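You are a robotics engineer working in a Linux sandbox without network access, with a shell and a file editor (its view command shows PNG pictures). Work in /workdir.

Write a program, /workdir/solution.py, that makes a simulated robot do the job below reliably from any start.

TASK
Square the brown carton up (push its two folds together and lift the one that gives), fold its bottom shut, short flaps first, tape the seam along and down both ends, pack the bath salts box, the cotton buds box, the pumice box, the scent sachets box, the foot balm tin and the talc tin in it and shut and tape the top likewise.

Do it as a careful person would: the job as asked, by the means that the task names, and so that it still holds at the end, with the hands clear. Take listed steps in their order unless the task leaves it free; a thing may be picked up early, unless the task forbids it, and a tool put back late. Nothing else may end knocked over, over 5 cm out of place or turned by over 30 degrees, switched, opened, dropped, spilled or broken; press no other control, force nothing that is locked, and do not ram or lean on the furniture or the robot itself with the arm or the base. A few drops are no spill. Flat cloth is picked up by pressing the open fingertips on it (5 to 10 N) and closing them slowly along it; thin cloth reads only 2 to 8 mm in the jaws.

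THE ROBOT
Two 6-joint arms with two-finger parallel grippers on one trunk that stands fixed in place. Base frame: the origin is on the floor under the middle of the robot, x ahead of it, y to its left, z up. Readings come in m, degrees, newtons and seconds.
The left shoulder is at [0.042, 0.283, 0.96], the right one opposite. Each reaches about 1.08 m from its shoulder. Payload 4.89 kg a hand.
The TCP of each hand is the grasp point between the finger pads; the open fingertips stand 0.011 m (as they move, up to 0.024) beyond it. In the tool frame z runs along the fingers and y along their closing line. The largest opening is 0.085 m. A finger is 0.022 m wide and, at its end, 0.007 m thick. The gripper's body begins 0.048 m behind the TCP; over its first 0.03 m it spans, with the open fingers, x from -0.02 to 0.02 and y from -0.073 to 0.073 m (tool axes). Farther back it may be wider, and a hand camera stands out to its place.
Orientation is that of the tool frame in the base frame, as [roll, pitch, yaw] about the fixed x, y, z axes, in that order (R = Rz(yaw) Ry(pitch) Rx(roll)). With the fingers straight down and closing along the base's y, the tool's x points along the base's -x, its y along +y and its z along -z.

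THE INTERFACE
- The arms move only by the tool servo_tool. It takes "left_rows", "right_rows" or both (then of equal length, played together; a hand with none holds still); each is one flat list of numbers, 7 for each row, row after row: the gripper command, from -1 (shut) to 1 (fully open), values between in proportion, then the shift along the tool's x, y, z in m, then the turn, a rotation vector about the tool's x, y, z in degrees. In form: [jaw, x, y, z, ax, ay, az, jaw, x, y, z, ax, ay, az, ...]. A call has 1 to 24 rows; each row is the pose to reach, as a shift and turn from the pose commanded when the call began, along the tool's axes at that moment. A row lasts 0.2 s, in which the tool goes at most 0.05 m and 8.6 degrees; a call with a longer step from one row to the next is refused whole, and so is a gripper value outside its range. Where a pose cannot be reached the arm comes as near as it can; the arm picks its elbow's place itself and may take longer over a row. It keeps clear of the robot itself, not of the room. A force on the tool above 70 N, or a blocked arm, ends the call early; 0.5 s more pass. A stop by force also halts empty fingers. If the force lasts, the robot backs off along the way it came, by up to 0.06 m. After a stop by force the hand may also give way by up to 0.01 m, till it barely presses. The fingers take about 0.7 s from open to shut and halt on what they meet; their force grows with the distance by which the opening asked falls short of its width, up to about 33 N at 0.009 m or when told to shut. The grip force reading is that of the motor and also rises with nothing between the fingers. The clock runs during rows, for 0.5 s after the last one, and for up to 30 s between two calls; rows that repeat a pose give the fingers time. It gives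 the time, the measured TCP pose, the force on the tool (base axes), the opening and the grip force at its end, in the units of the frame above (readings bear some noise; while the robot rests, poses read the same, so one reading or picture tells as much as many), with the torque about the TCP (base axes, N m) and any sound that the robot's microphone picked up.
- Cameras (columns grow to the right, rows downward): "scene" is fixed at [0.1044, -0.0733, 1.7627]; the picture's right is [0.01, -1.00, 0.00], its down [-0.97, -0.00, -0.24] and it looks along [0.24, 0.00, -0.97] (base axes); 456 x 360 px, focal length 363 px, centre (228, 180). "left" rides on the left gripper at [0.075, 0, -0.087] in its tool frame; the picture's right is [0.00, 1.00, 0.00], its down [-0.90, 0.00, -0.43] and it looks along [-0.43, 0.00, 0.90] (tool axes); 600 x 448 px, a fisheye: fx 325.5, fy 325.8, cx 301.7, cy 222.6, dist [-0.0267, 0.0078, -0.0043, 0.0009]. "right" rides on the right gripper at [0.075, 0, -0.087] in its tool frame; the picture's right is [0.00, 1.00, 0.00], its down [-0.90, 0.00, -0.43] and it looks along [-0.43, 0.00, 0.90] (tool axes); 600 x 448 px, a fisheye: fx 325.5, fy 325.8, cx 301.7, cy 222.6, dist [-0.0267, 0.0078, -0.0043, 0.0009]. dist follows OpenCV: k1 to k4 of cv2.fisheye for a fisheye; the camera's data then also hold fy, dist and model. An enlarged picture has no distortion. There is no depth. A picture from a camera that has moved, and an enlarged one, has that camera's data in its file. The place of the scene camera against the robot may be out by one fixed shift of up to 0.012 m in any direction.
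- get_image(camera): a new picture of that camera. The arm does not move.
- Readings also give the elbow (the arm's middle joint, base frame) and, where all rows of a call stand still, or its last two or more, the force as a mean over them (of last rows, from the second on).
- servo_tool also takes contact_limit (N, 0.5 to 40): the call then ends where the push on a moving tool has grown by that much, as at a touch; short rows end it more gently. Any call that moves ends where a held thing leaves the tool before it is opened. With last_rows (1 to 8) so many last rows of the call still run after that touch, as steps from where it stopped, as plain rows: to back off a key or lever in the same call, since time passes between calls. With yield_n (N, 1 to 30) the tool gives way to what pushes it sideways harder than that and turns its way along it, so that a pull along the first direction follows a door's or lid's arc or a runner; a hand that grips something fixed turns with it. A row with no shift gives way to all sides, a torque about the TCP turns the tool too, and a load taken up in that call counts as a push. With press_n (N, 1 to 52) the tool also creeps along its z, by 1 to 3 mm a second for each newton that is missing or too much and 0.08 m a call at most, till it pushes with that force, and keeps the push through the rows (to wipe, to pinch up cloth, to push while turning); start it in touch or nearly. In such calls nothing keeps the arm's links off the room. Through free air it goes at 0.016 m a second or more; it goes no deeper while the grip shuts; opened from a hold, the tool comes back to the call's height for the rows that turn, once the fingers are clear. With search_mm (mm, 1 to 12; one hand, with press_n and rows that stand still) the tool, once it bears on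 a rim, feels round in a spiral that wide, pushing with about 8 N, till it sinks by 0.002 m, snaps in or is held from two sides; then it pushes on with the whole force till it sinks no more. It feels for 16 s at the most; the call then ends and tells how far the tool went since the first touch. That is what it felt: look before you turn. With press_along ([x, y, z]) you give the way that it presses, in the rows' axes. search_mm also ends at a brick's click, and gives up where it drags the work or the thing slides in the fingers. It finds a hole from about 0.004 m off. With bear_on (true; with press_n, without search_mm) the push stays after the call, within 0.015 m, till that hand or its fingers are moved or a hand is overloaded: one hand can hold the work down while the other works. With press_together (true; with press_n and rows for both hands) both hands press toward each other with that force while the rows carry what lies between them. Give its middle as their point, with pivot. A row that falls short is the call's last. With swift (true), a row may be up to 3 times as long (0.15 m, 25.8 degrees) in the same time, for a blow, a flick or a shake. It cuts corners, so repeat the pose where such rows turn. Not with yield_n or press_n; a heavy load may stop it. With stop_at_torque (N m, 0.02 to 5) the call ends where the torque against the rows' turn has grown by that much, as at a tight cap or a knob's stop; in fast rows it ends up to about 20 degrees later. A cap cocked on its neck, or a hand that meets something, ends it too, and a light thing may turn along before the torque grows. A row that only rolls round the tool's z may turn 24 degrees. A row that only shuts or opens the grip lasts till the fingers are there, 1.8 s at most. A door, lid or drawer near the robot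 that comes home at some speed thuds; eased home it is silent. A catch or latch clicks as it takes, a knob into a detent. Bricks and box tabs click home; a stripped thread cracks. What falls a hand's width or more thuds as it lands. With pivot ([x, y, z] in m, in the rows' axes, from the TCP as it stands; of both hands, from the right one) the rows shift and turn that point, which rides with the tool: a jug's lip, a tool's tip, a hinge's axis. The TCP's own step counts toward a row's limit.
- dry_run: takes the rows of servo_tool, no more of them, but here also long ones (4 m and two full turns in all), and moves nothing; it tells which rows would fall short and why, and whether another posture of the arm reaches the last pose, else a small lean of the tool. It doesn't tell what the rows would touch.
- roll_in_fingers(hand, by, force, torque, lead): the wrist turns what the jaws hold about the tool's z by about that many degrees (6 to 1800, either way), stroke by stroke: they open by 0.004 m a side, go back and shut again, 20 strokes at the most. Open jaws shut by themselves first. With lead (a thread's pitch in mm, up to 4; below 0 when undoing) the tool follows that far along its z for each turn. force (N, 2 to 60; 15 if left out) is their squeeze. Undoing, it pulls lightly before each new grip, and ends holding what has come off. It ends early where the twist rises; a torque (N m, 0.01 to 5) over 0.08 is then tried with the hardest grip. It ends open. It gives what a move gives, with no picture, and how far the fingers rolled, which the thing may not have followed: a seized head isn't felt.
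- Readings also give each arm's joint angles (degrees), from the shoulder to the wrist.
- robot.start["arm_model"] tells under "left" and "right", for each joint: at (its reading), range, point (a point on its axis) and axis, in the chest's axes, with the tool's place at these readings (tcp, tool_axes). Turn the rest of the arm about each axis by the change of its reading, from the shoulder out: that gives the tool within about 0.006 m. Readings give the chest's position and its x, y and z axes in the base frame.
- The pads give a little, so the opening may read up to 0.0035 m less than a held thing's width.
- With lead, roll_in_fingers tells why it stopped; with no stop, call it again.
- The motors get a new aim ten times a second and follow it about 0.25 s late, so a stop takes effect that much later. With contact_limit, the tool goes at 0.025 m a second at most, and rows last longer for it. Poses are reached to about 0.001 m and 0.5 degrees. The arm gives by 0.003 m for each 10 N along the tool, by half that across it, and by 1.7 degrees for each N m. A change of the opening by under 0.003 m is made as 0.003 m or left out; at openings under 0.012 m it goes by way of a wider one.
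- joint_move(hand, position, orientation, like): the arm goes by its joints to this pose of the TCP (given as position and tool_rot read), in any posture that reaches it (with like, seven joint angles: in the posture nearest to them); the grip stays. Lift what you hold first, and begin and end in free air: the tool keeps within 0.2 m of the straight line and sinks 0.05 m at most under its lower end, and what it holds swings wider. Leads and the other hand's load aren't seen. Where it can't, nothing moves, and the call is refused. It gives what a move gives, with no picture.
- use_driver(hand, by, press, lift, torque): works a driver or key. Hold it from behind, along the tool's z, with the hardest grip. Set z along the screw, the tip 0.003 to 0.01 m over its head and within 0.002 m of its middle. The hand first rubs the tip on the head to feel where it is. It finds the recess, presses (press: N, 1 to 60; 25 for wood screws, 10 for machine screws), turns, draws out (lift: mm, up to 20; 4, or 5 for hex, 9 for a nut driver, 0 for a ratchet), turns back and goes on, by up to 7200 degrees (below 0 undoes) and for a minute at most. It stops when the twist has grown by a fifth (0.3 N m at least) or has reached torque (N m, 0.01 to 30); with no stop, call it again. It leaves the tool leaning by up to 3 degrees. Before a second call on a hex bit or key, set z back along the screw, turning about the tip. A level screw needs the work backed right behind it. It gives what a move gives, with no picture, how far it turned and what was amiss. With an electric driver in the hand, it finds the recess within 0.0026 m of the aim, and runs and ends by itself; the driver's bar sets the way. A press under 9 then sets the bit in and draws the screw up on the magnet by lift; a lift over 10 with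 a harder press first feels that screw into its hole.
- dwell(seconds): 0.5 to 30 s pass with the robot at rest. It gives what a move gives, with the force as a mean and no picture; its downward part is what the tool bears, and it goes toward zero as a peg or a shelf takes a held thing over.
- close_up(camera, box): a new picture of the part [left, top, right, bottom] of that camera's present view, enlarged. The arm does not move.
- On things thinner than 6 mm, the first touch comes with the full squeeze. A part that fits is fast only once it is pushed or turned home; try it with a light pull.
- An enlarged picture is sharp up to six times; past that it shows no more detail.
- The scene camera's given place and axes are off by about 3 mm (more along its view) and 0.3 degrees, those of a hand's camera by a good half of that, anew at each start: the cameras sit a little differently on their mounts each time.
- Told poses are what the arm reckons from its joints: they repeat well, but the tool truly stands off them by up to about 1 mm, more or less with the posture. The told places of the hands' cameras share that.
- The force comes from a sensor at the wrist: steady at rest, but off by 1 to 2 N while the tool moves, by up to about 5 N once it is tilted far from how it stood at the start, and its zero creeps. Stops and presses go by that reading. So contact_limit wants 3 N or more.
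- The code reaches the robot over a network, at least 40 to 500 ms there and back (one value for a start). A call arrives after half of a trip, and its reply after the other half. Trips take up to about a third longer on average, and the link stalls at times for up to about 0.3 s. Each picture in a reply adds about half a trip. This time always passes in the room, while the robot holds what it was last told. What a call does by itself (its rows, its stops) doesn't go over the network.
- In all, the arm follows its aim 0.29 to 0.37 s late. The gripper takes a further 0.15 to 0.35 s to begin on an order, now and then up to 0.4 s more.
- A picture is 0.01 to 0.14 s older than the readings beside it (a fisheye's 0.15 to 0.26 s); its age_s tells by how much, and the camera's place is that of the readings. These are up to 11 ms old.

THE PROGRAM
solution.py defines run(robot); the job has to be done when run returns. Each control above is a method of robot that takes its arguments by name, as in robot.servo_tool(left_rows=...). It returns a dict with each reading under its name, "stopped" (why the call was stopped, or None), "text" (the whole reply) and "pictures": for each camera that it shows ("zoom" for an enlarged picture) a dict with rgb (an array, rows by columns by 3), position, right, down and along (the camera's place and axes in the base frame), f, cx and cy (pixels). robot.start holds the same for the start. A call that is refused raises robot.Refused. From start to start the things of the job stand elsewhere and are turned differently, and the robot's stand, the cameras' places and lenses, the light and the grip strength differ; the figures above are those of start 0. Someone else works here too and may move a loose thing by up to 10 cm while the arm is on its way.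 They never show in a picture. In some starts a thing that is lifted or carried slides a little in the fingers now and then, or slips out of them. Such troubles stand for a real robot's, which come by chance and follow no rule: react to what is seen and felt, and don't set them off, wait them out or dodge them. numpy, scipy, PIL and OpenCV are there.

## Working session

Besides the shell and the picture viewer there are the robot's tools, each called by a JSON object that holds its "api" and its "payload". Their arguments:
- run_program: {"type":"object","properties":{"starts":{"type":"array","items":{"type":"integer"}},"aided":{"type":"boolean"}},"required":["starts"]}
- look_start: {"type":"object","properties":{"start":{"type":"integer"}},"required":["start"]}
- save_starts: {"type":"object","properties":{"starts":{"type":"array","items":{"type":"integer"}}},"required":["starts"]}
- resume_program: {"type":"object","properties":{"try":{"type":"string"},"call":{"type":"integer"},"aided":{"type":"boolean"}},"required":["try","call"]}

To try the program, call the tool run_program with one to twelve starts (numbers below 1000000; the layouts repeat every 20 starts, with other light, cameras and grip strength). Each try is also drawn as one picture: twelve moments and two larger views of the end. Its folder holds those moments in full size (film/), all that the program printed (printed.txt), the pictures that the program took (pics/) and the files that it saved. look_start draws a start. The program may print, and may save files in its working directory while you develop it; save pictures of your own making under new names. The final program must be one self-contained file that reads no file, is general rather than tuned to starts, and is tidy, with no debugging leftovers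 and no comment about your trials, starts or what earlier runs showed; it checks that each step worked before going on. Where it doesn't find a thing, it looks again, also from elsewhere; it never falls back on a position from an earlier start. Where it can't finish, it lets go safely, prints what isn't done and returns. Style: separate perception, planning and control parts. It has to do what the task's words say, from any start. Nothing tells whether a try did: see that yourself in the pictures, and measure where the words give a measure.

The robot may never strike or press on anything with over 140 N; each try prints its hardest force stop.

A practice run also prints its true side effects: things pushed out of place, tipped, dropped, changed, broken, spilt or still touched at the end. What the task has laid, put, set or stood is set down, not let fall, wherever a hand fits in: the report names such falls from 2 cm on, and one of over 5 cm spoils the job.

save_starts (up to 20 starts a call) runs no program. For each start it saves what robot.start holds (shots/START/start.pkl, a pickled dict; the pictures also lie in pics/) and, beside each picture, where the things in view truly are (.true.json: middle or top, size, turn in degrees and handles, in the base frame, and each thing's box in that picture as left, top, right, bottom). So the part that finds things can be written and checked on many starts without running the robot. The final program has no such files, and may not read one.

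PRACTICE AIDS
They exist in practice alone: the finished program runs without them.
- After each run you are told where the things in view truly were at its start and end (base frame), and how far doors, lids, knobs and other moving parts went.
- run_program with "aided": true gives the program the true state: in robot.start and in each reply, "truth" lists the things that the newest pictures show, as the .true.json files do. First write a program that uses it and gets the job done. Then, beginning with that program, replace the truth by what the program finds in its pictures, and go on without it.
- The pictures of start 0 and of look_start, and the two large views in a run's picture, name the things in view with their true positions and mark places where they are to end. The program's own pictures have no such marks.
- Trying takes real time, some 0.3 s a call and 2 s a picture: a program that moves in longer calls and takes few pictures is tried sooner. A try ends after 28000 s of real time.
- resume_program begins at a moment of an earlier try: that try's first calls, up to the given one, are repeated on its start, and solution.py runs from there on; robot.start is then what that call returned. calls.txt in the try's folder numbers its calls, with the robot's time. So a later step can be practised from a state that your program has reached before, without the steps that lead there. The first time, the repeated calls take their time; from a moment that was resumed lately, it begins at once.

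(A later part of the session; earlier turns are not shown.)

```bash
cd /workdir; cat src/s1_geom.py src/s2_things.py src/s3_see.py
```

```text
"""Square up a flat carton, shut and tape its bottom, pack six goods, shut and tape its top.

Parts: geometry, the things, perception, planning (arm model, hand poses, choices) and control.
Lengths are in metres, angles in degrees, forces in newtons. A pose is a 4 x 4 matrix.
"""
import re
from collections import namedtuple
from contextlib import suppress
from copy import copy
from functools import lru_cache
from itertools import groupby, product

import cv2
import numpy as np
from scipy.spatial.transform import Rotation

# ======================================================================================
# Geometry
# ======================================================================================

X, Y, Z = np.eye(3)
HANDS = ("left", "right")


def unit(v):
    return v / np.linalg.norm(v, axis=-1, keepdims=True)


def sin(degrees):
    return np.sin(np.radians(degrees))


def cos(degrees):
    return np.cos(np.radians(degrees))


def pose(position=(0, 0, 0), axes=np.eye(3)):
    result = np.zeros(np.shape(axes)[:-2] + (4, 4))
    result[..., :3, :3], result[..., :3, 3], result[..., 3, 3] = axes, position, 1
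    return result


def turned(axis, degrees):
    return pose(axes=Rotation.from_rotvec(np.radians(degrees) * axis).as_matrix())


def placed(x, y, z, yaw):
    return pose((x, y, z)) @ turned(Z, yaw)


def yaw_of(frame):
    return np.degrees(np.arctan2(frame[1, 0], frame[0, 0]))


def apply(frame, points):
    return np.asarray(points) @ np.swapaxes(frame[..., :3, :3], -1, -2) + frame[..., None, :3, 3]


def difference(start, end):
    """Shift and rotation vector that lead from one pose to another, in the axes of the first."""
    step = np.linalg.inv(start) @ end
    return step[..., :3, 3], Rotation.from_matrix(step[..., :3, :3]).as_rotvec(degrees=True)


def blend(start, end, share):
    shift, spin = difference(start, end)
    return start @ pose(shift * share, Rotation.from_rotvec(spin * share, degrees=True).as_matrix())


def apart(first, second):
    """Distance and angle between two poses."""
    return tuple(np.linalg.norm(part, axis=-1) for part in difference(first, second))


def outline(faces, count=10):
    """Points along the edges of some four-sided faces."""
    shares = np.linspace(0.02, 0.98, count)[:, None]
    return faces[:, :, None] * (1 - shares) + np.roll(faces, -1, 1)[:, :, None] * shares


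def surface(faces):
    """Points all over some faces, as balls of no size."""
    edges = outline(faces, 7)
    points = np.linspace(edges[:, 0], edges[:, 2, ::-1], 5).reshape(-1, 3)
    return np.insert(points, 3, 0, -1)


def stages(*marks):
    """Rows that run evenly through marks, each given as (number of rows to get there, values...)."""
    rows = [np.array(marks[0][1:], float)]
    for count, *values in marks[1:]:
        rows += list(np.linspace(rows[-1], values, count + 1)[1:])
    return rows


# ======================================================================================
# The things
# ======================================================================================

Box = namedtuple("Box", "frame half")
Colour = namedtuple("Colour", "hue depth glossy")    # depth: the saturation that counts in full
BROWN, RED, DARK = Colour(36, 0.19, False), Colour(3, 0.25, False), Colour(None, 0, False)

# The packing board. Its frame has x away from the robot.
TABLE_Z, BOARD_Z = 0.740, 0.748
BOARD_HALF = np.array([0.17, 0.43])

# The carton, measured between its creases. Flat, its frame has the fold that gives at +x.
HALF_LENGTH, HALF_WIDTH, HALF_HEIGHT = 0.11, 0.075, 0.051
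FLAP, CARD = 0.076, 0.003
SHORT_DROP = 0.004      # the short flaps hinge this much nearer to the middle than the long ones
SPRING_BACK = 0.57      # a crease keeps this share of its greatest bend
FLAT_HALF = np.array([HALF_LENGTH + HALF_WIDTH, HALF_HEIGHT + FLAP])

# The tape gun lies on its side. Its frame has x from the handle to the head and z up.
GUN_HALF = np.array([0.154, 0.063, 0.029])
GUN_GRIP = np.array([-0.042, -0.0165, 0.0])
GUN_ROLL = np.array([0.036, 0.011, 0.0])
GUN_RIM = np.array([0.036, 0.0645, -0.025])     # the roll's lower edge, on the side away from the roller
GUN_ROLLER, ROLLER_RADIUS = np.array([0.1412, -0.0497, 0.0]), 0.012
HANDLE_HALF, HANDLE_WIDTH = np.array([0.063, 0.0105, 0.013]), 0.022     # the width as the jaws read it

# The goods, in the order of packing. Their frames lie in the middle of their bases, with x along
# their lengths. A hand fits into the carton only along its centre line, so they go there in three
# stacks; place tells how far from the carton's middle. The lowest boxes touch the end walls.
Good = namedtuple("Good", "size round colour place")
GOODS = {
    "bath salts box": Good(np.array([0.078, 0.050, 0.036]), False, Colour(277, 0.11, True), -0.071),
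    "cotton buds box": Good(np.array([0.072, 0.046, 0.032]), False, Colour(176, 0.14, True), 0.074),
    "pumice box": Good(np.array([0.070, 0.044, 0.028]), False, Colour(33, 0.22, True), -0.072),
    "scent sachets box": Good(np.array([0.064, 0.048, 0.030]), False, Colour(352, 0.09, True), 0.075),
    "foot balm tin": Good(np.array([0.050, 0.050, 0.030]), True, Colour(118, 0.15, True), 0.0025),
    "talc tin": Good(np.array([0.044, 0.044, 0.038]), True, Colour(213, 0.15, True), 0.0025),
}
LID = 0.009     # of a tin, only this much is coloured


class Carton(namedtuple("Carton", "x y yaw skew roll top bottom")):
    """The opened carton: its place, how far it is out of square, and how it is rolled about the seam.

    roll is 0 when upright; top and bottom tell how far the short and the long flaps are folded in.
    """

    def height(self):
        """Height of its middle over the board."""
        if self.roll % 180:
            return CARD + HALF_WIDTH * cos(self.skew)
        under = self.top if self.roll % 360 else self.bottom
        return HALF_HEIGHT + max(CARD, FLAP * cos(under[1]) - 0.001)

    def frame(self):
        """An upright frame at its middle, with x along the seam toward the right hand's end."""
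        return placed(self.x, self.y, BOARD_Z + self.height(), self.yaw)

    def mouth(self):
        """The same frame, raised to the creases of the upper long flaps."""
        return self.frame() @ pose(HALF_HEIGHT * Z)

    def upper(self):
        return self.bottom if self.roll % 360 else self.top

    def folded(self, short, long):
        return self._replace(**{"bottom" if self.roll % 360 else "top": (short, long)})

    def faces(self):
        across = turned(Z, self.skew)[:3, 1]
        ends, sides = (HALF_LENGTH + 0.002) * X, (HALF_WIDTH + 0.002) * across
        faces = []
        for kind, middle, half, out in ((0, ends, sides, np.cross(across, Z)), (1, sides, ends, Y)):
            height = HALF_HEIGHT + 0.002 - (0 if kind else SHORT_DROP)
            for side in (1, -1):
                bottom, top = ([side * middle + up * height, side * middle + up * (height + FLAP * cos(flaps[kind]))
                                - side * out * FLAP * sin(flaps[kind])] for up, flaps in ((-Z, self.bottom), (Z, self.top)))
                faces += [(a - half, a + half, b + half, b - half) for a, b in (bottom, top, (bottom[0], top[0]))]
        return apply(self.frame() @ turned(X, self.roll), faces)

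    def box(self):
        return bounds(self.frame(), self.faces())


def bounds(frame, faces):
    """The least box along the axes of a frame that holds some faces."""
    points = apply(np.linalg.inv(frame), faces.reshape(-1, 3))
    return Box(frame @ pose((points.max(0) + points.min(0)) / 2), np.ptp(points, axis=0) / 2)


def prism(middle, half, height, sides=4):
    """The faces of an upright block, or with more sides of a drum, that stands on middle."""
    angles = (np.arange(sides) + 0.5) * 360 / sides
    ring = np.column_stack([cos(angles) * half[0], sin(angles) * half[1], 0 * angles]) / cos(180 / sides)
    following, up = np.roll(ring, 1, 0), height * Z
    return middle + np.concatenate([np.stack([ring, following, following + up, ring + up], 1),
                                    np.stack([ring, following, 0 * ring, 0 * ring], 1) + up])


# The rigid things: the faces by which each is seen, their colour, and the faces round all of it.
Rigid = namedtuple("Rigid", "faces colour hull")
FLAT, GUN = "flat carton", "tape gun"
BOARD_FACES = prism(0 * Z, BOARD_HALF, 0.0)
FLAT_FACES = prism(0 * Z, FLAT_HALF, 3 * CARD)
GUN_RED_FACES = np.concatenate([prism(np.array([-0.0895, GUN_GRIP[1], -HANDLE_HALF[2]]), HANDLE_HALF, 2 * HANDLE_HALF[2]),
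                                prism(GUN_ROLL + 0.026 * Z, (0.037, 0.037), 0.0, 14)])


def good_faces(good, height):
    """The faces of a good down to some height under its top."""
    return prism((good.size[2] - height) * Z, good.size / 2, height, 14 if good.round else 4)


RIGID = {FLAT: Rigid(FLAT_FACES, BROWN, FLAT_FACES),
         GUN: Rigid(GUN_RED_FACES, RED, prism(-GUN_HALF[2] * Z, GUN_HALF, 2 * GUN_HALF[2])),
         **{name: Rigid(good_faces(good, LID if good.round else good.size[2]), good.colour, good_faces(good, good.size[2]))
            for name, good in GOODS.items()}}


def rigid_box(name, frame):
    return bounds(frame, apply(frame, RIGID[name].hull))


# ======================================================================================
# Perception
# ======================================================================================

CHROMA = np.array([[1, 0], [-0.5, 0.866], [-0.5, -0.866]], np.float32)
COARSE, FINE = np.array([0.04, 0.025, 0.012]), np.array([0.012, 0.006, 0.004, 0.004])    # how far edges are sought, round by round
Found = namedtuple("Found", "thing support merit")    # support: the share of its outline that the pictures bear out


class View:
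    """A picture with its camera. What the arms hide in it reads as NaN."""

    def __init__(self, picture, balls, board=None):
        self.origin = np.array(picture["position"], float)
        self.axes = Rotation.from_matrix(np.column_stack([picture[axis] for axis in ("right", "down", "along")])).as_matrix()
        self.focal = np.array([picture["f"], picture.get("fy", picture["f"])])
        self.centre = np.array([picture["cx"], picture["cy"]]) - 0.5
        self.warp = picture["dist"] if picture.get("model") == "fisheye" else None
        self.rgb = cv2.GaussianBlur(np.float32(picture["rgb"]), (0, 0), 0.7)
        self.tint, self.grey, self.cache = np.zeros(2, np.float32), 130.0, {}
        hidden = np.uint8(self.rgb.max(-1) < 12) | self.cover(self.rims(balls))
        self.rgb[cv2.dilate(hidden, np.ones((5, 5), np.uint8)) > 0] = np.nan
        if board is not None:
            self.balance(board)

    def project(self, points):
        local = (points - self.origin) @ self.axes
        if self.warp is None:
            return self.centre + self.focal * local[..., :2] / np.maximum(local[..., 2:], 0.01)
        aside = np.linalg.norm(local[..., :2], axis=-1, keepdims=True) + 1e-9
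        angle = np.minimum(np.arctan2(aside, local[..., 2:]), 1.9)
        angle = angle * (1 + sum(k * angle ** (2 * power + 2) for power, k in enumerate(self.warp)))
        return self.centre + self.focal * angle * local[..., :2] / aside

    def rims(self, balls):
        """The outlines of those balls that lie before the camera, as rings of directions."""
        away = balls[:, :3] - self.origin
        distance = np.linalg.norm(away, axis=-1)
        before = (distance > balls[:, 3] + 0.01) & (away @ self.axes[:, 2] > 0.1 * distance)
        ahead, spread = unit(away[before])[:, None], (balls[:, 3] / distance)[before, None, None]
        first, angles = unit(np.cross(ahead, (0.3, 0.9, 0.1))), np.arange(0, 360, 30)[:, None]
        ring = first * cos(angles) + np.cross(ahead, first) * sin(angles)
        return self.origin + ahead * np.sqrt(1 - spread ** 2) + ring * spread

    def cover(self, polygons):
        mask = np.zeros(self.rgb.shape[:2], np.uint8)
        for polygon in np.int32(np.clip(self.project(polygons), -3000, 3000) * 16):
            cv2.fillPoly(mask, [polygon], 1, shift=4)
        return mask

    def without(self, faces):
        """A copy that leaves out the parts of the picture that show some known faces."""
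        view = copy(self)
        hidden = cv2.dilate(self.cover(outline(faces).reshape(len(faces), -1, 3)), np.ones((7, 7), np.uint8))
        view.rgb, view.cache = np.where(hidden[..., None], np.float32(np.nan), self.rgb), {}
        return view

    def balance(self, board):
        """Take the grey board as the measure of the light's colour and strength."""
        colours = self.colours(apply(board, grid(BOARD_HALF - 0.01, 0.015))).reshape(-1, 3)
        colours = colours[np.linalg.norm(np.nan_to_num(chroma(colours), nan=1), axis=-1) < 0.08]
        if len(colours) > 30:
            self.tint, self.grey = np.median(chroma(colours), 0), np.median(colours)
            self.cache.clear()

    def colours(self, points):
        return sample(self.rgb, self.project(points))

    def likeness(self, colour):
        """An image of how much each pixel is of a colour, from 0 to 1; gloss may turn it white."""
        if colour not in self.cache:
            if colour.hue is None:
                value = 1.6 - self.rgb.mean(-1) / 140
            else:
                along, off = np.moveaxis((chroma(self.rgb) - self.tint) @ np.float32(turned(Z, colour.hue)[:2, :2]), -1, 0)
                value = (along - np.abs(off) * (1.5 if colour.glossy else 1.0)) / colour.depth
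            if colour.glossy:
                value = np.maximum(value, 0) + np.clip((self.rgb.min(-1) - self.grey - 25) / max(215 - self.grey, 40), 0, 1)
            self.cache[colour] = np.float32(np.clip(value, 0, 1))
        return self.cache[colour]

    def edges(self, points, colour, reach):
        """Seek the thing's edge across the outline of a model, given as points round each face.

        Gives which points were used, their normals in metres for each pixel, and the gaps (NaN: no edge).
        """
        pixels = self.project(points)
        normals = unit(np.gradient(pixels, axis=2)[..., ::-1] * (1, -1) + 1e-9).reshape(-1, 2)
        pixels, mask = pixels.reshape(-1, 2), np.float32(self.cover(points.reshape(len(points), -1, 3)))
        sides = sample(mask, pixels - 2.5 * normals) - sample(mask, pixels + 2.5 * normals)
        image = self.likeness(colour)
        used = np.flatnonzero((np.abs(np.nan_to_num(sides)) > 0.9) & np.isfinite(sample(image, pixels)))
        if not len(used):
            return used, np.zeros((0, 2)), np.zeros(0)
        normals = normals[used] * np.sign(sides[used])[:, None]
        scale = np.linalg.norm(points.reshape(-1, 3)[used] - self.origin, axis=-1)[:, None] / self.focal[0]
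        shares = np.linspace(-1, 1, 41)
        places = pixels[used, None] + (shares * reach / scale)[..., None] * normals[:, None]
        width = (np.maximum(1.5, reach / scale / 20) * normals)[:, None]
        drops = np.max([np.nan_to_num(sample(each, places - width) - sample(each, places + width))
                        for each in (image, self.likeness(colour._replace(glossy=False)))], 0)
        best = np.argmax(drops * (1 - 0.4 * np.abs(shares)), -1)
        strong = drops[np.arange(len(used)), best] > 0.2
        return used, normals * scale, np.where(strong, shares[best] * reach, np.nan)


def chroma(rgb):
    return rgb @ CHROMA / (rgb.sum(-1, keepdims=True) + 12)


def sample(image, pixels):
    places = np.float32(pixels).reshape(-1, pixels.shape[-2], 2)
    values = cv2.remap(image, places, None, cv2.INTER_LINEAR, borderValue=(np.nan,) * 3)
    return values.reshape(pixels.shape[:-1] + image.shape[2:])


def grid(half, step):
    """Points on a level rectangle round the origin."""
    xs, ys = np.meshgrid(np.arange(-half[0], half[0] + 1e-6, step), np.arange(-half[1], half[1] + 1e-6, step), indexing="ij")
    return np.stack([xs, ys, 0 * xs], -1)


def fit(views, faces_at, values, colour, reaches):
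    """Move a model onto the edges in some pictures. Its values are x, y and any number of angles."""
    values = np.array(values, float)
    steps = np.diag([0.001, 0.001] + [0.5] * (len(values) - 2))
    for reach in reaches:
        points = outline(faces_at(values))
        nudged = np.array([outline(faces_at(values + step)).reshape(-1, 3) for step in steps])
        lengths = np.linalg.norm(np.gradient(points, axis=2), axis=-1).ravel()
        parts = []
        for view in views:
            used, normals, gaps = view.edges(points, colour, reach)
            motion = view.project(nudged[:, used]) - view.project(points.reshape(-1, 3)[used])
            parts.append(np.column_stack([lengths[used], gaps, (motion * normals).sum(-1).T]))
        parts = np.concatenate(parts)
        in_view, parts = parts[:, 0].sum(), parts[np.isfinite(parts[:, 1])]
        weights, gaps, slopes = parts[:, 0], parts[:, 1], parts[:, 2:]
        change, left = np.zeros(len(values)), 0 * gaps
        for _ in range(4):
            weighted = slopes * (weights / (1 + (4 * left / reach) ** 2))[:, None]
            change = np.linalg.solve(weighted.T @ slopes + 2e-9 * np.eye(len(values)), weighted.T @ gaps)
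            left = gaps - slopes @ change
        values += change @ steps
    met = weights[np.abs(left) < 0.0018 + 0.3 * reach].sum()
    return Found(values, met / (in_view + 0.03), met - (in_view - met) / 2)


def best_fit(views, faces_at, starts, colour):
    """Fit roughly from each of the starts, then finely from the best of them."""
    if len(starts) > 1:
        reaches = np.minimum(COARSE, np.linalg.norm(np.ptp(faces_at(starts[0]), axis=(0, 1))) / 6)
        rough = sorted((fit(views, faces_at, start, colour, reaches) for start in starts), key=lambda found: -found.merit)
        starts = [found.thing for found in rough[:4]]
    return max((fit(views, faces_at, start, colour, FINE) for start in starts), key=lambda found: found.merit)


def find_rigid(views, faces, colour, frames):
    """Find a rigid thing on the board, beginning at some likely frames."""
    level = frames[0][2, 3]

    def frame_at(values):
        return placed(values[0], values[1], level, values[2])

    found = best_fit(views, lambda values: apply(frame_at(values), faces), [(*f[:2, 3], yaw_of(f)) for f in frames], colour)
    return found._replace(thing=frame_at(found.thing))


def densest(views, colour, area, half, size, count=1):
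    """The places in a level area where the pictures show most of a colour over a patch of some size."""
    points = apply(area, grid(half, size / 12))
    seen = np.array([sample(view.likeness(colour._replace(glossy=False)), view.project(points)) for view in views])
    steepness = np.isfinite(seen) * np.array([unit(view.origin - points)[..., 2] ** 4 for view in views])
    share = np.nansum(seen * steepness, 0) / (steepness.sum(0) + 0.1)
    share, places = cv2.blur(np.float32(share), (12, 12), borderType=cv2.BORDER_CONSTANT), []
    for _ in range(count):
        places.append(points[np.unravel_index(np.argmax(share), share.shape)])
        share[np.linalg.norm(points - places[-1], axis=-1) < size / 2] = 0
    return places


def around(frame, alongs=(0,), acrosses=(0,), yaws=(0,)):
    return [frame @ placed(x, y, 0, yaw) for x, y, yaw in product(alongs, acrosses, yaws)]


def search_flat(views, area, half):
    """The flat carton in a level area, not yet knowing which fold gives."""
    place, = densest(views, BROWN, area, half, 0.22)
    return find_rigid(views, FLAT_FACES, BROWN, around(pose(place), (-0.04, 0.04), (-0.04, 0.04), range(0, 180, 30)))


def giving_fold_ahead(views, flat):
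    """Turn the flat carton's frame so that the slots between the upper flaps lie at its +x."""
    def darkness(x):
        points = [[(x + shift, side * y, 3 * CARD) for y in np.linspace(0.062, 0.118, 12)]
                  for shift in np.linspace(-0.012, 0.012, 25) for side in (1, -1)]
        lines = np.array([np.nan_to_num(view.colours(apply(flat, points)).mean(-1), nan=np.inf) for view in views])
        lines = np.median(lines, -1).reshape(len(views), -1, 2)
        usual = np.median(lines, 1)
        return np.sum(1 - lines.min(1)[np.isfinite(usual)] / usual[np.isfinite(usual)])

    slot = HALF_LENGTH - HALF_WIDTH
    return flat if darkness(slot) >= darkness(-slot) else flat @ turned(Z, 180)


def find_board(views, flat):
    """The dark board under the flat carton."""
    guess = flat @ turned(Z, 90 if flat[0, 1] > 0 else -90)
    return find_rigid(views, BOARD_FACES, DARK, around(guess, (-0.05, 0, 0.05), np.arange(-0.18, 0.19, 0.06), (-12, 0, 12)))


def search_gun(views, board):
    level = board @ pose(GUN_HALF[2] * Z)
    hub, = densest(views, RED, level @ pose(0.026 * Z), BOARD_HALF + 0.05, 0.055)
    frames = [placed(hub[0], hub[1], level[2, 3], yaw) @ pose(-GUN_ROLL) for yaw in range(0, 360, 20)]
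    return find_rigid(views, GUN_RED_FACES, RED, frames)


def handle_gauge(view, gun):
    """A reading of a held gun that changes as it slides between the pads, from its handle's end and width."""
    def contrast(start, across, along, first, last, mixture):
        steps = np.arange(first, last, 0.00005)
        lines = start + steps[:, None] * across + np.linspace(-1, 1, 15)[:, None, None] * along
        colours = view.colours(apply(gun, lines)) @ mixture
        return steps[8:-8], np.median(np.nan_to_num(np.linalg.norm(colours[:, 16:] - colours[:, :-16], axis=-1)), 0)

    top, width = GUN_GRIP + HANDLE_HALF[2] * Z, 0.0
    for side in (Y, -Y):
        steps, change = contrast(top - 0.03 * X, side, 0.008 * X, 0.006, 0.016, (X - Y)[:, None])
        width += np.average(steps, weights=change ** 4 + 1e-9)
    rise = np.log(width) * (apply(np.linalg.inv(gun), [view.origin])[0] - top)[2]
    steps, change = contrast(top, X, 0.005 * Y, 0.004, 0.042, np.eye(3))
    return np.array([0.8 * (steps[np.argmax(change)] - rise), 0, rise])


def search_good(views, board, name):
    good = GOODS[name]
    places = densest(views, good.colour, board @ pose((0.025, 0, good.size[2])), BOARD_HALF + (0.04, 0.02), good.size[1], 4)
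    frames = [placed(x, y, BOARD_Z, yaw) for x, y, _ in places for yaw in range(0, 180, 180 if good.round else 30)]
    found = find_rigid(views, RIGID[name].faces, good.colour, frames)
    if (np.abs(np.linalg.inv(board) @ found.thing)[:2, 3] < BOARD_HALF + 0.012).all():
        return found
    frames = [pose((TABLE_Z - BOARD_Z) * Z) @ found.thing]
    return find_rigid(views, RIGID[name].faces, good.colour, frames)


def search(views, board, name):
    if name == FLAT:
        return search_flat(views, board, BOARD_HALF)
    return search_gun(views, board) if name == GUN else search_good(views, board, name)


def tape_seen(views, carton):
    """The shares of the seam and of the upper parts of both end walls whose colour shows tape."""
    def shows(view, point, normal):
        line = apply(carton.mouth(), point + np.outer((-0.01, -0.006, 0.006, 0.01, -0.05, -0.045, 0.045, 0.05), Y))
        middle, sides = np.median(chroma(view.colours(line)).reshape(2, 4, 2), 1)
        return unit(view.origin - line[0]) @ carton.mouth()[:3, :3] @ normal > 0.25 and np.linalg.norm(middle - sides) > 0.03

    parts = [(np.linspace((-0.1, 0, CARD), (0.1, 0, CARD), 11), Z)]
    parts += [(end * (HALF_LENGTH + CARD) - np.outer(np.linspace(0.01, 0.04, 6), Z), end) for end in (X, -X)]
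    return [np.mean([any(shows(view, point, normal) for view in views) for point in points]) for points, normal in parts]


def find_carton(views, carton, wide=False):
    """The opened carton near where it is thought to be; its skew is sought while no flap holds it."""
    count = 3 if any(carton.top + carton.bottom) else 4

    def carton_at(values):
        return Carton(*values, *carton[count:])

    shifts = product((-0.1, -0.05, 0, 0.05, 0.1), (-0.1, -0.05, 0, 0.05, 0.1), (-15, 15)) if wide else [(0, 0, 0)] * 2
    starts = [np.add(carton[:count], (*shift, 0)[:count]) for shift in shifts]
    found = best_fit(views, lambda values: carton_at(values).faces(), starts, BROWN)
    return found._replace(thing=carton_at(found.thing))
```

```bash
cd /workdir; sed -n 1,290p src/s8_job.py
```

```text
# ======================================================================================
# Control: looking
# ======================================================================================

CARTON = "carton"
SURE, CERTAIN = 0.62, 0.78      # support from which a thing counts as found where it is sought, and where not
MOVED = 0.014   # shift from which it counts as moved


class Scene:
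    """What is known of the things, and the looking that keeps it up to date."""

    def __init__(self, rig):
        self.rig, self.board, self.carton = rig, None, None
        self.doubts = []        # the states in which the carton was before moves whose outcome is not yet seen
        self.frames = {}        # of the rigid things that lie on the board
        self.places = {}        # where they lay at first
        self.camera_error = 0 * Z       # of the scene camera's place

    def boxes(self, *without):
        if self.board is None:
            return [Box(pose((0.8, 0, BOARD_Z)), np.array([0.6, 1.0, 0.28]))]
        boxes = [rigid_box(name, frame) for name, frame in self.frames.items() if name not in without]
        if self.carton and CARTON not in without:
            boxes += [carton.box() for carton in (self.carton, *self.doubts)]
        return behind(self.board, self.places.values()) + boxes

    def expect(self, carton):
        self.carton, self.doubts = carton, self.doubts + [self.carton]

    def view(self, camera):
        view = self.rig.view(camera, self.board)
        view.origin -= self.camera_error * (camera == "scene")
        return view

    def look(self, targets, distance, used, facing=None):
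        """Pictures of a point for each hand, from directions that are not yet in used."""
        goals = dict.fromkeys(HANDS, PARKED)
        for hand, target in targets.items():
            other = HANDS[hand == "left"]
            goals[hand], sight = viewpoint(hand, self.rig.joints(hand), target, facing[hand] if facing else Z, distance, used,
                                           self.boxes(), Arm(other, goals[other][None], MOST_OPEN))
            used.append(sight)
        self.rig.travel(goals, self.boxes(), dict.fromkeys(targets, MOST_OPEN))
        return [self.view(hand) for hand in targets]

    def survey(self):
        """Find the board and everything on it."""
        self.rig.play([{hand: moved(key, max(0.0, 1.12 - key.tool[2, 3]) * Z) for hand, key in self.rig.aim.items()}])
        self.rig.travel(dict.fromkeys(HANDS, PARKED), self.boxes())
        overview = self.rig.view("scene", None)
        flat = search_flat([overview], pose((0.6, 0.1, BOARD_Z)), (0.45, 0.65)).thing
        self.board = find_board([overview], flat).thing
        overview.balance(self.board)
        self.frames[FLAT] = flat
        ends, used = {hand: apply(self.board, [0.27 * SIDE[hand] * Y])[0] for hand in HANDS}, []
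        views = self.look(ends, 0.42, used) + self.look(ends, 0.42, used)
        self.board = find_rigid(views, BOARD_FACES, DARK, around(self.board, acrosses=(-0.08, -0.04, 0, 0.04, 0.08))).thing
        for name in RIGID:
            found = search(self.sifted(views, name), self.board, name)
            self.frames[name] = found.thing
            if found.support < SURE:
                self.locate(name)
        self.places = dict(self.frames)
        error = flat[:3, 3] - self.frames[FLAT][:3, 3]
        self.camera_error = error * (np.linalg.norm(error) < 0.025)

    def locate(self, name):
        """Find a rigid thing where it was last seen, or else anywhere on the board."""
        used = []
        for distance in (0.36, 0.45, 0.5):
            target = self.frames[name][:3, 3]
            hand = "left" if apply(np.linalg.inv(self.board), [target])[0, 1] > 0 else "right"
            if name == FLAT:
                views = self.look(dict.fromkeys(HANDS, target), distance + 0.06, used)
            else:
                views = self.look({hand: target}, distance, used) + self.look({hand: target}, distance, used)
            found = self.seek(name, views)
            self.frames[name] = giving_fold_ahead(views, found.thing) if name == FLAT else found.thing
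            if found.support > SURE:
                return self.review(views)
        raise Setback(f"the {name} is not to be seen")

    def sifted(self, views, name):
        """The pictures without the other things, which could hide this one or be taken for it."""
        faces = [apply(frame, RIGID[other].hull) for other, frame in self.frames.items() if other != name]
        faces += [self.carton.faces()] if self.carton else []
        return [view.without(np.concatenate(faces)) for view in views] if name != FLAT else views

    def near(self, name, views):
        return find_rigid(self.sifted(views, name), RIGID[name].faces, RIGID[name].colour, [self.frames[name]])

    def seek(self, name, views):
        return max(self.near(name, views), search(self.sifted(views, name), self.board, name), key=lambda found: found.merit)

    def review(self, views):
        """Note the new place of any thing that some pictures show to have been moved."""
        for name in [name for name in self.frames if name != FLAT]:
            near = self.near(name, views)
            found = self.seek(name, views) if near.merit < 0 else near
            if found.support > CERTAIN and found.merit > 0.15 and apart(self.frames[name], found.thing)[0] > MOVED:
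                self.frames[name] = found.thing

    def confirm(self, name, camera):
        """Check that a thing still lies there; a hand that hovers over it refines its place."""
        found = self.near(name, [self.view(camera)])
        if found.support < SURE or apart(self.frames[name], found.thing)[0] > MOVED:
            return False
        if camera in HANDS:
            self.frames[name] = found.thing
        return True

    def locate_carton(self):
        """Find the opened carton, which is as expected or else still as it was before. Gives the pictures."""
        used = []
        for wide in (False, True, True):
            views = self.look(dict.fromkeys(HANDS, self.carton.frame()[:3, 3]), 0.42 + 0.06 * wide, used)
            found = find_carton(views, self.carton, wide)
            found = max([found._replace(merit=found.merit + 0.3)] + [find_carton(views, carton, wide) for carton in self.doubts],
                        key=lambda found: found.merit)
            if found.support > SURE:
                self.carton, self.doubts = found.thing, []
                self.review(views)
                return views
        raise Setback("the carton is not to be seen as it should be")

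    def confirm_carton(self):
        """Check, with the hands about to touch it, that the carton still stands there."""
        found = find_carton([self.view(camera) for camera in ("scene", *HANDS)], self.carton)
        if found.support < SURE / 2 or apart(self.carton.frame(), found.thing.frame())[0] > MOVED:
            raise Setback("the carton has moved")

    def taped(self, views):
        """Whether the tape is seen on the seam and on both ends, in some pictures or in new ones."""
        mouth, used = self.carton.mouth(), []
        ends = {hand: -SIDE[hand] * mouth[:3, 0] for hand in HANDS}
        for _ in range(2):
            views = views + self.look({hand: mouth[:3, 3] + 0.07 * end for hand, end in ends.items()}, 0.34, used, ends)
            if min(tape_seen(views, self.carton)) > 0.8:
                return True
        return False


# ======================================================================================
# Control: the job
# ======================================================================================

TRIES = 3
CLASP_FORCE, HOLD_FORCE, WALL_FORCE, TOP_FORCE, DRAG_FORCE = 15.0, 24.0, 5.0, 6.5, 7.0
AJAR = 44       # long flaps that were pressed shut and let go
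Held = namedtuple("Held", "name hand home put_back")


class Job:
    def __init__(self, robot):
        self.rig = Rig(robot)
        self.scene = Scene(self.rig)
        self.gun_grip = self.gun_gauge = self.held = None
        self.packed = []
        self.strayed = {}       # where things belong that slipped out of the fingers

    def run(self):
        scene = self.scene
        steps = [("find the things", self.survey), ("square the carton up", self.square),
                 ("turn its bottom up", lambda: self.turn(180, self.closing_steps())),
                 ("fold the bottom's short flaps", self.fold_short_flaps), ("fold the bottom's long flaps", self.fold_long_flaps),
                 ("tape the bottom", self.tape),
                 ("turn the carton upright", lambda: self.turn(0, [self.packing_step()] + self.closing_steps())),
                 *[("pack the goods", self.pack_one)] * len(GOODS),
                 ("fold the top's short flaps", self.fold_short_flaps), ("fold the top's long flaps", self.fold_long_flaps),
                 ("tape the top", self.tape)]
        for index, (_, step) in enumerate(steps):
            trouble = self.attempt(step)
            if trouble:
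                print(f"Stopped: {trouble}. Not done: " + "; ".join(dict(steps[index:])) + ".")
                print("Not packed: " + (", ".join(self.waiting()) or "nothing") + ".")
                break
        self.attempt(lambda: self.rig.travel(dict.fromkeys(HANDS, PARKED), scene.boxes()))

    def attempt(self, step):
        """Do a step, getting clear and looking anew after each setback. Gives the last trouble, if it failed."""
        trouble = None
        for _ in range(TRIES):
            try:
                self.empty_hands()
                if trouble and self.scene.carton:
                    self.scene.locate_carton()
                return step()
            except (Setback, self.rig.robot.Refused) as setback:
                trouble = str(setback)
                self.get_clear()
        return trouble

    def get_clear(self):
        """Take the hands off the work: first the one that holds something, while the other may keep the carton down."""
        rig = self.rig
        rig.settle(*HANDS)
        for hand in sorted(HANDS, key=lambda hand: rig.loads[hand] is None):
            tool = rig.tool(hand)
            if tool[2, 3] < BOARD_Z + 0.4:
                with suppress(Setback, rig.robot.Refused):
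                    rig.back_off(hand, 0.1 * Z if rig.loads[hand] is not None else 0.05 * (Z - tool[:3, 2]))

    def empty_hands(self):
        """Put back what a hand holds; if it has slipped out, find where it fell."""
        held = self.held
        if held and self.rig.holds(held.hand):
            held.put_back()
        elif held:
            self.let_go(MOST_OPEN)
            self.scene.frames[held.name] = self.strayed[held.name] = held.home
            self.scene.locate(held.name)

    # ---- Common moves

    def pick_option(self, frame, options, own=None, without=()):
        option, room = choose(frame, options, self.scene.boxes(CARTON, *without), own)
        if room <= 0:
            raise Setback("the arms have no room")
        return option

    def approach(self, option, frame):
        """Travel to an option's first row, with an idle hand out of the way. Gives its phases in the base frame."""
        openings = {hand: key.opening for hand, key in option.phases[0][0].items()}
        self.rig.travel({**dict.fromkeys(HANDS, PARKED), **first_joints(option, frame)}, self.scene.boxes(), openings)
        return [within(frame, phase) for phase in option.phases]

    def forces(self):
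        return {hand: self.rig.force(hand) for hand in HANDS}

    def squeeze(self, free):
        """How hard the hands push toward each other, given what they read in free air."""
        inward = unit(self.rig.tool("right")[:3, 3] - self.rig.tool("left")[:3, 3])
        return np.mean([SIDE[hand] * (free[hand] - self.rig.force(hand)) @ inward for hand in HANDS])

    def take_up(self, name, hand, load, put_back):
        self.held = Held(name, hand, self.strayed.pop(name, self.scene.frames.pop(name)), put_back)
        self.rig.loads[hand], self.rig.on_edge = load, name == GUN

    def let_go(self, opening):
        hand, self.held = self.held.hand, None
        self.rig.loads[hand], self.rig.on_edge = None, False
        self.rig.grip(hand, opening)

    def put_down(self, opening, rise):
        """Lower what is held till it is felt to stand, let go and rise."""
        rig, hand = self.rig, self.held.hand
        rig.play([{hand: moved(rig.aim[hand], -2 * HOVER * Z)}], step=0.002, touch=3.5)
        self.let_go(opening)
        rig.play([{hand: moved(rig.aim[hand], rise * Z)}], step=0.02)

    # ---- What the coming steps need

    def deepest_fold(self):
        """How far the short flaps can be bent in, so that they spring back no more than need be."""
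        return 112 if self.packed else 142

    def closing_steps(self):
        boxes = self.scene.boxes(CARTON, *(GOODS if self.scene.carton.bottom[1] else ()))
        return [Step(MOUTH, [[short_flaps_option(0, self.deepest_fold())]], boxes), Step(MOUTH, [LONG_FLAPS_OPTIONS], boxes),
                Step(MOUTH @ STROKE, taping_parts(self.gun_grip), boxes)]

    def waiting(self):
        return [name for name in GOODS if name not in self.packed]

    def packing_step(self):
        waiting = self.waiting()
        elbow_room = [Box(box.frame, box.half + (0.08, 0.08, 0)) for name in waiting for box in [rigid_box(name, self.scene.frames[name])]]
        stacks = {GOODS[name].place: place_options(name, "right", -HALF_HEIGHT) for name in waiting}
        return Step(pose(), list(stacks.values()), self.scene.boxes(CARTON) + elbow_room)

    def turning_step(self, carton, sense):
        end = carton._replace(roll=carton.roll + sense)
        parts = [[carry_option(carton, end, {hand: style}) for style in clasp_styles(carton, sense, hand)] for hand in HANDS]
        return Step(np.linalg.inv(carton.frame()), parts, self.scene.boxes(CARTON))

    def make_way(self, steps):
        """Shift the carton if the first of the coming steps lacks room where it stands."""
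        carton, scene = self.scene.carton, self.scene
        room = step_room([carton], steps[0])[0]
        if room < ENOUGH:
            _, place, styles = plan_carry(carton, carton, steps, scene.board, scene.boxes(CARTON), max(0.0, room + 0.003))
            if place:
                self.carry(place, styles)

    # ---- The steps

    def survey(self):
        self.scene.survey()
        self.gun_grip = plan_gun_grip(self.scene.frames[GUN], self.scene.boxes(GUN))
```

```bash
cd /workdir; sed -n 290,573p src/s8_job.py
```

```text
        self.gun_grip = plan_gun_grip(self.scene.frames[GUN], self.scene.boxes(GUN))

    def square(self):
        rig, scene = self.rig, self.scene
        if scene.carton:
            return
        for _ in range(TRIES):
            scene.locate(FLAT)
            flat = scene.frames[FLAT]
            gives_left = (np.linalg.inv(scene.board) @ flat)[1, 0] > 0
            option = squaring_option(HANDS if gives_left else HANDS[::-1])
            shift = plan_drag(flat, option, scene.board, scene.boxes(FLAT))
            if not shift.any() or choose(flat, [option], scene.boxes(FLAT))[1] >= ENOUGH:
                break
            self.drag(shift)
        else:
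            scene.locate(FLAT)
            flat = scene.frames[FLAT]
        _, beside, push, lift, lower, leave = self.approach(self.pick_option(flat, [option], without=[FLAT]), flat)
        if not scene.confirm(FLAT, "scene"):
            raise Setback("the flat carton has moved")
        if rig.play(beside, step=0.005, rest=2, touch=6):
            raise Setback("something is in the way beside the carton")
        free = self.forces()
        rig.play(push, step=0.005, rest=2)
        if self.squeeze(free) < 3:
            raise Setback("the folds are not between the hands")
        rig.play(lift + lower)
        middle = apply(flat, [0.047 * X])[0]
        scene.carton = Carton(*middle[:2], yaw_of(flat) + 180 * gives_left, 22, -90 if gives_left else 90, (0, 0), (0, 0))
        del scene.frames[FLAT]
        rig.play(leave, step=0.012)
        try:
            scene.locate_carton()
        except Setback:
            scene.carton, scene.frames[FLAT] = None, flat
            raise

    def drag(self, shift):
        rig, flat = self.rig, self.scene.frames[FLAT]
        option = self.pick_option(flat, drag_options(shift), without=[FLAT])
        self.approach(option, flat)
        hand, = option.bends
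        free, touch = rig.force(hand), within(flat, option.phases[1])[0]
        rig.play([raised(touch, 0.008)], step=0.015)
        if not rig.play([raised(touch, -0.008)], step=0.002, touch=4):
            raise Setback("the flat carton is not felt")
        rig.bear(hand, DRAG_FORCE + free[2])
        rig.play([{hand: moved(rig.aim[hand], flat[:3, :3] @ shift)}], step=0.006, rest=1)
        self.scene.frames[FLAT] = flat @ pose(shift)
        rig.back_off(hand, 0.04 * Z)

    def turn(self, roll, steps):
        """Roll the carton about its seam, a quarter at a time, toward a place that suits the coming steps."""
        scene = self.scene
        for _ in range(4):
            carton = scene.carton
            missing = (roll - carton.roll) % 360
            if not missing:
                return
            senses, plans = {90: (90,), 180: (90, -90), 270: (-90,)}[missing], []
            for sense in senses:
                end = carton._replace(roll=carton.roll + sense)
                coming = [self.turning_step(end, sense)] if missing == 180 else steps
                plans.append(plan_carry(carton, end, coming, scene.board, scene.boxes(CARTON)))
            _, place, styles = max(plans, key=lambda plan: plan[0])
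            if place:
                self.carry(place, styles)
            else:
                self.make_way([self.turning_step(carton, senses[0])])
        raise Setback("there is no room to turn the carton, or it does not stay turned")

    def carry(self, end, styles):
        rig, scene, start = self.rig, self.scene, self.scene.carton
        count = int(max(abs(end.roll - start.roll) / 5, *np.divide(apart(start.frame(), end.frame()), (0.012, 4)))) + 1
        beside = self.approach(carry_option(start, end, styles), pose())[1]
        scene.confirm_carton()
        rig.play(beside, step=0.02, rest=2)
        free, squeeze = self.forces(), 0.002
        for _ in range(4):
            _, _, hold, carry, lower, let_go, leave = carry_option(start, end, styles, squeeze, count).phases
            rig.play(hold, step=0.005, rest=2)
            missing = CLASP_FORCE - self.squeeze(free)
            if abs(missing) < 3:
                break
            squeeze += 0.0002 * missing
        else:
            raise Setback("the carton is not between the hands")
        scene.expect(end)
        rig.play(carry)
        rig.play(lower, step=0.002)
        rig.play(let_go, step=0.006)
        rig.play(leave)
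        scene.locate_carton()

    def fold_short_flaps(self):
        rig, scene = self.rig, self.scene
        self.make_way(self.closing_steps())
        carton, deepest = scene.carton, self.deepest_fold()
        option = short_flaps_option(-carton.skew if carton.roll % 360 else carton.skew, deepest)
        _, beside, fold, leave = self.approach(self.pick_option(carton.mouth(), [option]), carton.mouth())
        scene.confirm_carton()
        rig.play(beside, step=0.02)
        if rig.play(fold, touch=30):
            raise Setback("the short flaps jam")
        scene.expect(carton.folded(deepest * SPRING_BACK, 0)._replace(skew=0))
        rig.play(leave)
        scene.locate_carton()
        if not scene.carton.upper()[0]:
            raise Setback("the short flaps stand up again")

    def fold_long_flaps(self):
        rig, scene = self.rig, self.scene
        self.make_way(self.closing_steps()[1:])
        carton = scene.carton
        option = self.pick_option(carton.mouth(), LONG_FLAPS_OPTIONS, solid(MOUTH))
        _, keep, pinch, fold, cross, push, let_go, press, leave = self.approach(option, carton.mouth())
        scene.confirm_carton()
        rig.play(keep, step=0.012)
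        rig.play(pinch, rest=4)
        for rows, step, touch in ((fold, 0.01, 30), (cross, 0.02, None), (push, 0.01, 30), (let_go, 0.02, None), (press, 0.01, 35)):
            if rig.play(rows, step, touch=touch):
                raise Setback("the long flaps jam")
        scene.expect(carton.folded(85, AJAR))
        rig.play(leave, step=0.012)
        scene.locate_carton()
        if not scene.carton.upper()[1]:
            raise Setback("the long flaps stand up again")

    def tape(self):
        scene = self.scene
        if scene.carton.upper()[1] < 90:
            scene.locate(GUN)
            self.gun_grip = plan_gun_grip(scene.frames[GUN], scene.boxes(GUN))
            self.make_way(self.closing_steps()[2:])
            frame = scene.carton.mouth() @ STROKE
            _, holders, braces = taping_parts(self.gun_grip)
            holder, brace = (self.pick_option(frame, options, solid(MOUTH), [GUN]) for options in (holders, braces))
            self.take_gun()
            self.lay_strip(frame, holder, brace)
            self.put_gun_back()
        views = scene.locate_carton()
        if scene.carton.upper()[1] < 90 or not scene.taped(views):
            scene.carton = scene.carton.folded(85, AJAR)
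            raise Setback("the tape does not cover the seam and both ends")

    def take_gun(self):
        rig, scene = self.rig, self.scene
        option = self.pick_option(scene.frames[GUN], gun_options(self.gun_grip), without=[GUN])
        self.approach(option, scene.frames[GUN])
        if not scene.confirm(GUN, "left"):
            raise Setback("the gun has moved")
        _, at, tip, lifted = (within(scene.frames[GUN], phase) for phase in option.phases)
        rig.play([raised(at[0], 0.03)], step=0.02)
        if rig.play(at, step=0.005, touch=8):
            raise Setback("something is in the way at the gun's handle")
        rig.grip("left", 0.0)
        if abs(rig.opening("left") - HANDLE_WIDTH) > 0.003:
            rig.grip("left", 0.055)
            raise Setback("the handle is not in the fingers")
        self.gun_gauge = rig.gauge_gun(self.gun_grip)
        self.take_up(GUN, "left", option.load, self.put_gun_back)
        rig.play(tip)
        rig.play(lifted, step=0.015)

    def gun_as_held(self):
        """The gun's frame in the hand, with any slide since it was taken."""
        slide = self.rig.gauge_gun(self.gun_grip) - self.gun_gauge
        if np.abs(slide).max() > 0.012:
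            raise Setback("the gun has slid too far in the fingers")
        return self.gun_grip @ pose(slide)

    def put_gun_back(self):
        rig, home = self.rig, self.held.home
        option, _ = choose(home, gun_options(self.gun_grip), self.scene.boxes())
        _, _, tip, lifted = option.phases
        tip = within(home, [raised(row, 0.003) for row in tip[::-1]])
        self.approach(option._replace(phases=[lifted]), home)
        rig.play(tip[:1], step=0.015)
        rig.play(tip)
        self.put_down(0.055, 0.07)
        self.scene.frames[GUN] = home

    def hold_down(self, key):
        """Bring the right hand down on the flaps and leave it pressing."""
        free = self.rig.force("right")
        if self.rig.play([{"right": key}], step=0.012, touch=35):
            raise Setback("the flaps do not go down")
        self.rig.bear("right", HOLD_FORCE + free[2])

    def lay_strip(self, frame, holder, brace):
        """One strip, from low on the first end wall over the seam and down the other end wall."""
        rig, scene = self.rig, self.scene
        hold, shut = self.approach(holder, frame)[1][0]["right"], scene.carton.folded(90, 90)
        scene.confirm_carton()
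        self.hold_down(hold)
        roller = Roller(rig, frame, self.gun_as_held())
        roller.land(FIRST_WALL[0], WALL_FORCE * X)
        roller.press(FIRST_WALL, WALL_FORCE * X)
        roller.go(FIRST_CORNER)
        roller.land(EARLY_SEAM[0], -TOP_FORCE * Z)
        roller.press(EARLY_SEAM, -TOP_FORCE * Z)
        rig.back_off("right", 0.06 * Z)
        ready = moved(brace.style, 0.05 * Z)
        rig.travel({"right": inverse("right", frame @ ready.tool, brace.bends["right"])},
                   scene.boxes(CARTON) + [shut.box()], {"right": ready.opening})
        self.hold_down(Key(frame @ brace.style.tool, brace.style.opening))
        roller.press(LATE_SEAM, -TOP_FORCE * Z)
        roller.go(SECOND_CORNER[:1], rest=2)
        roller.in_hand, roller.offset = self.gun_as_held(), roller.offset * X
        roller.go(SECOND_CORNER)
        roller.land(SECOND_WALL[0], -WALL_FORCE * X)
        roller.press(SECOND_WALL, -WALL_FORCE * X)
        roller.go(TEARING, touch=None)
        scene.expect(shut)
        rig.back_off("right", 0.05 * Z)

    def packing_plan(self, name):
        scene = self.scene
        under = [GOODS[other].size[2] for other in self.packed if abs(GOODS[other].place - GOODS[name].place) < 0.02]
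        level = 2 * CARD - scene.carton.height() + sum(under)
        return plan_packing(name, scene.frames[name], scene.carton, level, scene.boxes(CARTON, name))

    def pack_one(self):
        """Pack the next good that the fingers have room to take."""
        rig, scene = self.rig, self.scene
        self.make_way([self.packing_step()])
        name = max(self.waiting(), key=lambda name: min(self.packing_plan(name)[2], 0.004))
        good, place = GOODS[name], self.take_good(name)
        hand, = place.bends
        ready, low, over, _ = (moved(row[hand], opening=rig.aim[hand].opening) for [row] in self.approach(place, scene.carton.frame()))
        scene.confirm_carton()
        for shift in np.outer((0, 0.007, -0.007), scene.carton.frame()[:3, 0]):
            rig.play([{hand: moved(ready, shift + (rig.aim[hand].tool - ready.tool)[2, 3] * Z)}], step=0.005)
            rig.play([{hand: moved(low, shift)}], step=0.005, touch=5)
            short = (rig.aim[hand].tool - low.tool)[2, 3]
            if short < 0.005:
                break
            rig.back_off(hand, HOVER * Z)
        else:
            raise Setback(f"the {name} does not go down into the carton")
        rig.play([{hand: moved(over, shift * good.round + 3 * short * Z)}], step=0.003, touch=5)
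        if not rig.holds(hand):
            raise Setback(f"the {name} has slipped out of the fingers")
        self.put_down(good.size[1] + 0.008, (ready.tool - low.tool)[2, 3])
        self.packed.append(name)

    def take_good(self, name):
        """Pick a good up; gives the option for placing it."""
        rig, scene, (_, width, height) = self.rig, self.scene, GOODS[name].size
        for _ in range(TRIES):
            pick, place, room = self.packing_plan(name)
            if room <= 0:
                raise Setback(f"there is no room to take the {name}")
            hand, = pick.bends
            self.approach(pick, scene.frames[name])
            if scene.confirm(name, hand):
                break
            scene.locate(name)
        else:
            raise Setback(f"the {name} does not stay in its place")
        home = scene.frames[name]
        ready, [at], _ = (within(home, phase) for phase in pick.phases)
        rig.play(ready + [raised(at, height)], step=0.02)
        if rig.play([at], step=0.005, touch=6):
            raise Setback(f"something is in the way at the {name}")
        rig.grip(hand, width - 0.004)
        if not rig.holds(hand):
            rig.grip(hand, at[hand].opening)
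            raise Setback(f"the {name} is not in the fingers")

        def put_back():
            self.approach(pick, home)
            rig.play([{hand: moved(at[hand], HOVER * Z, rig.aim[hand].opening)}], step=0.015)
            self.put_down(at[hand].opening, 0.07)
            scene.frames[name] = home

        self.take_up(name, hand, carried(np.linalg.inv(pick.style.tool), good_balls(name)), put_back)
        rig.play([{hand: moved(rig.aim[hand], 0.07 * Z)}], step=0.015)
        return place


def run(robot):
    Job(robot).run()
```

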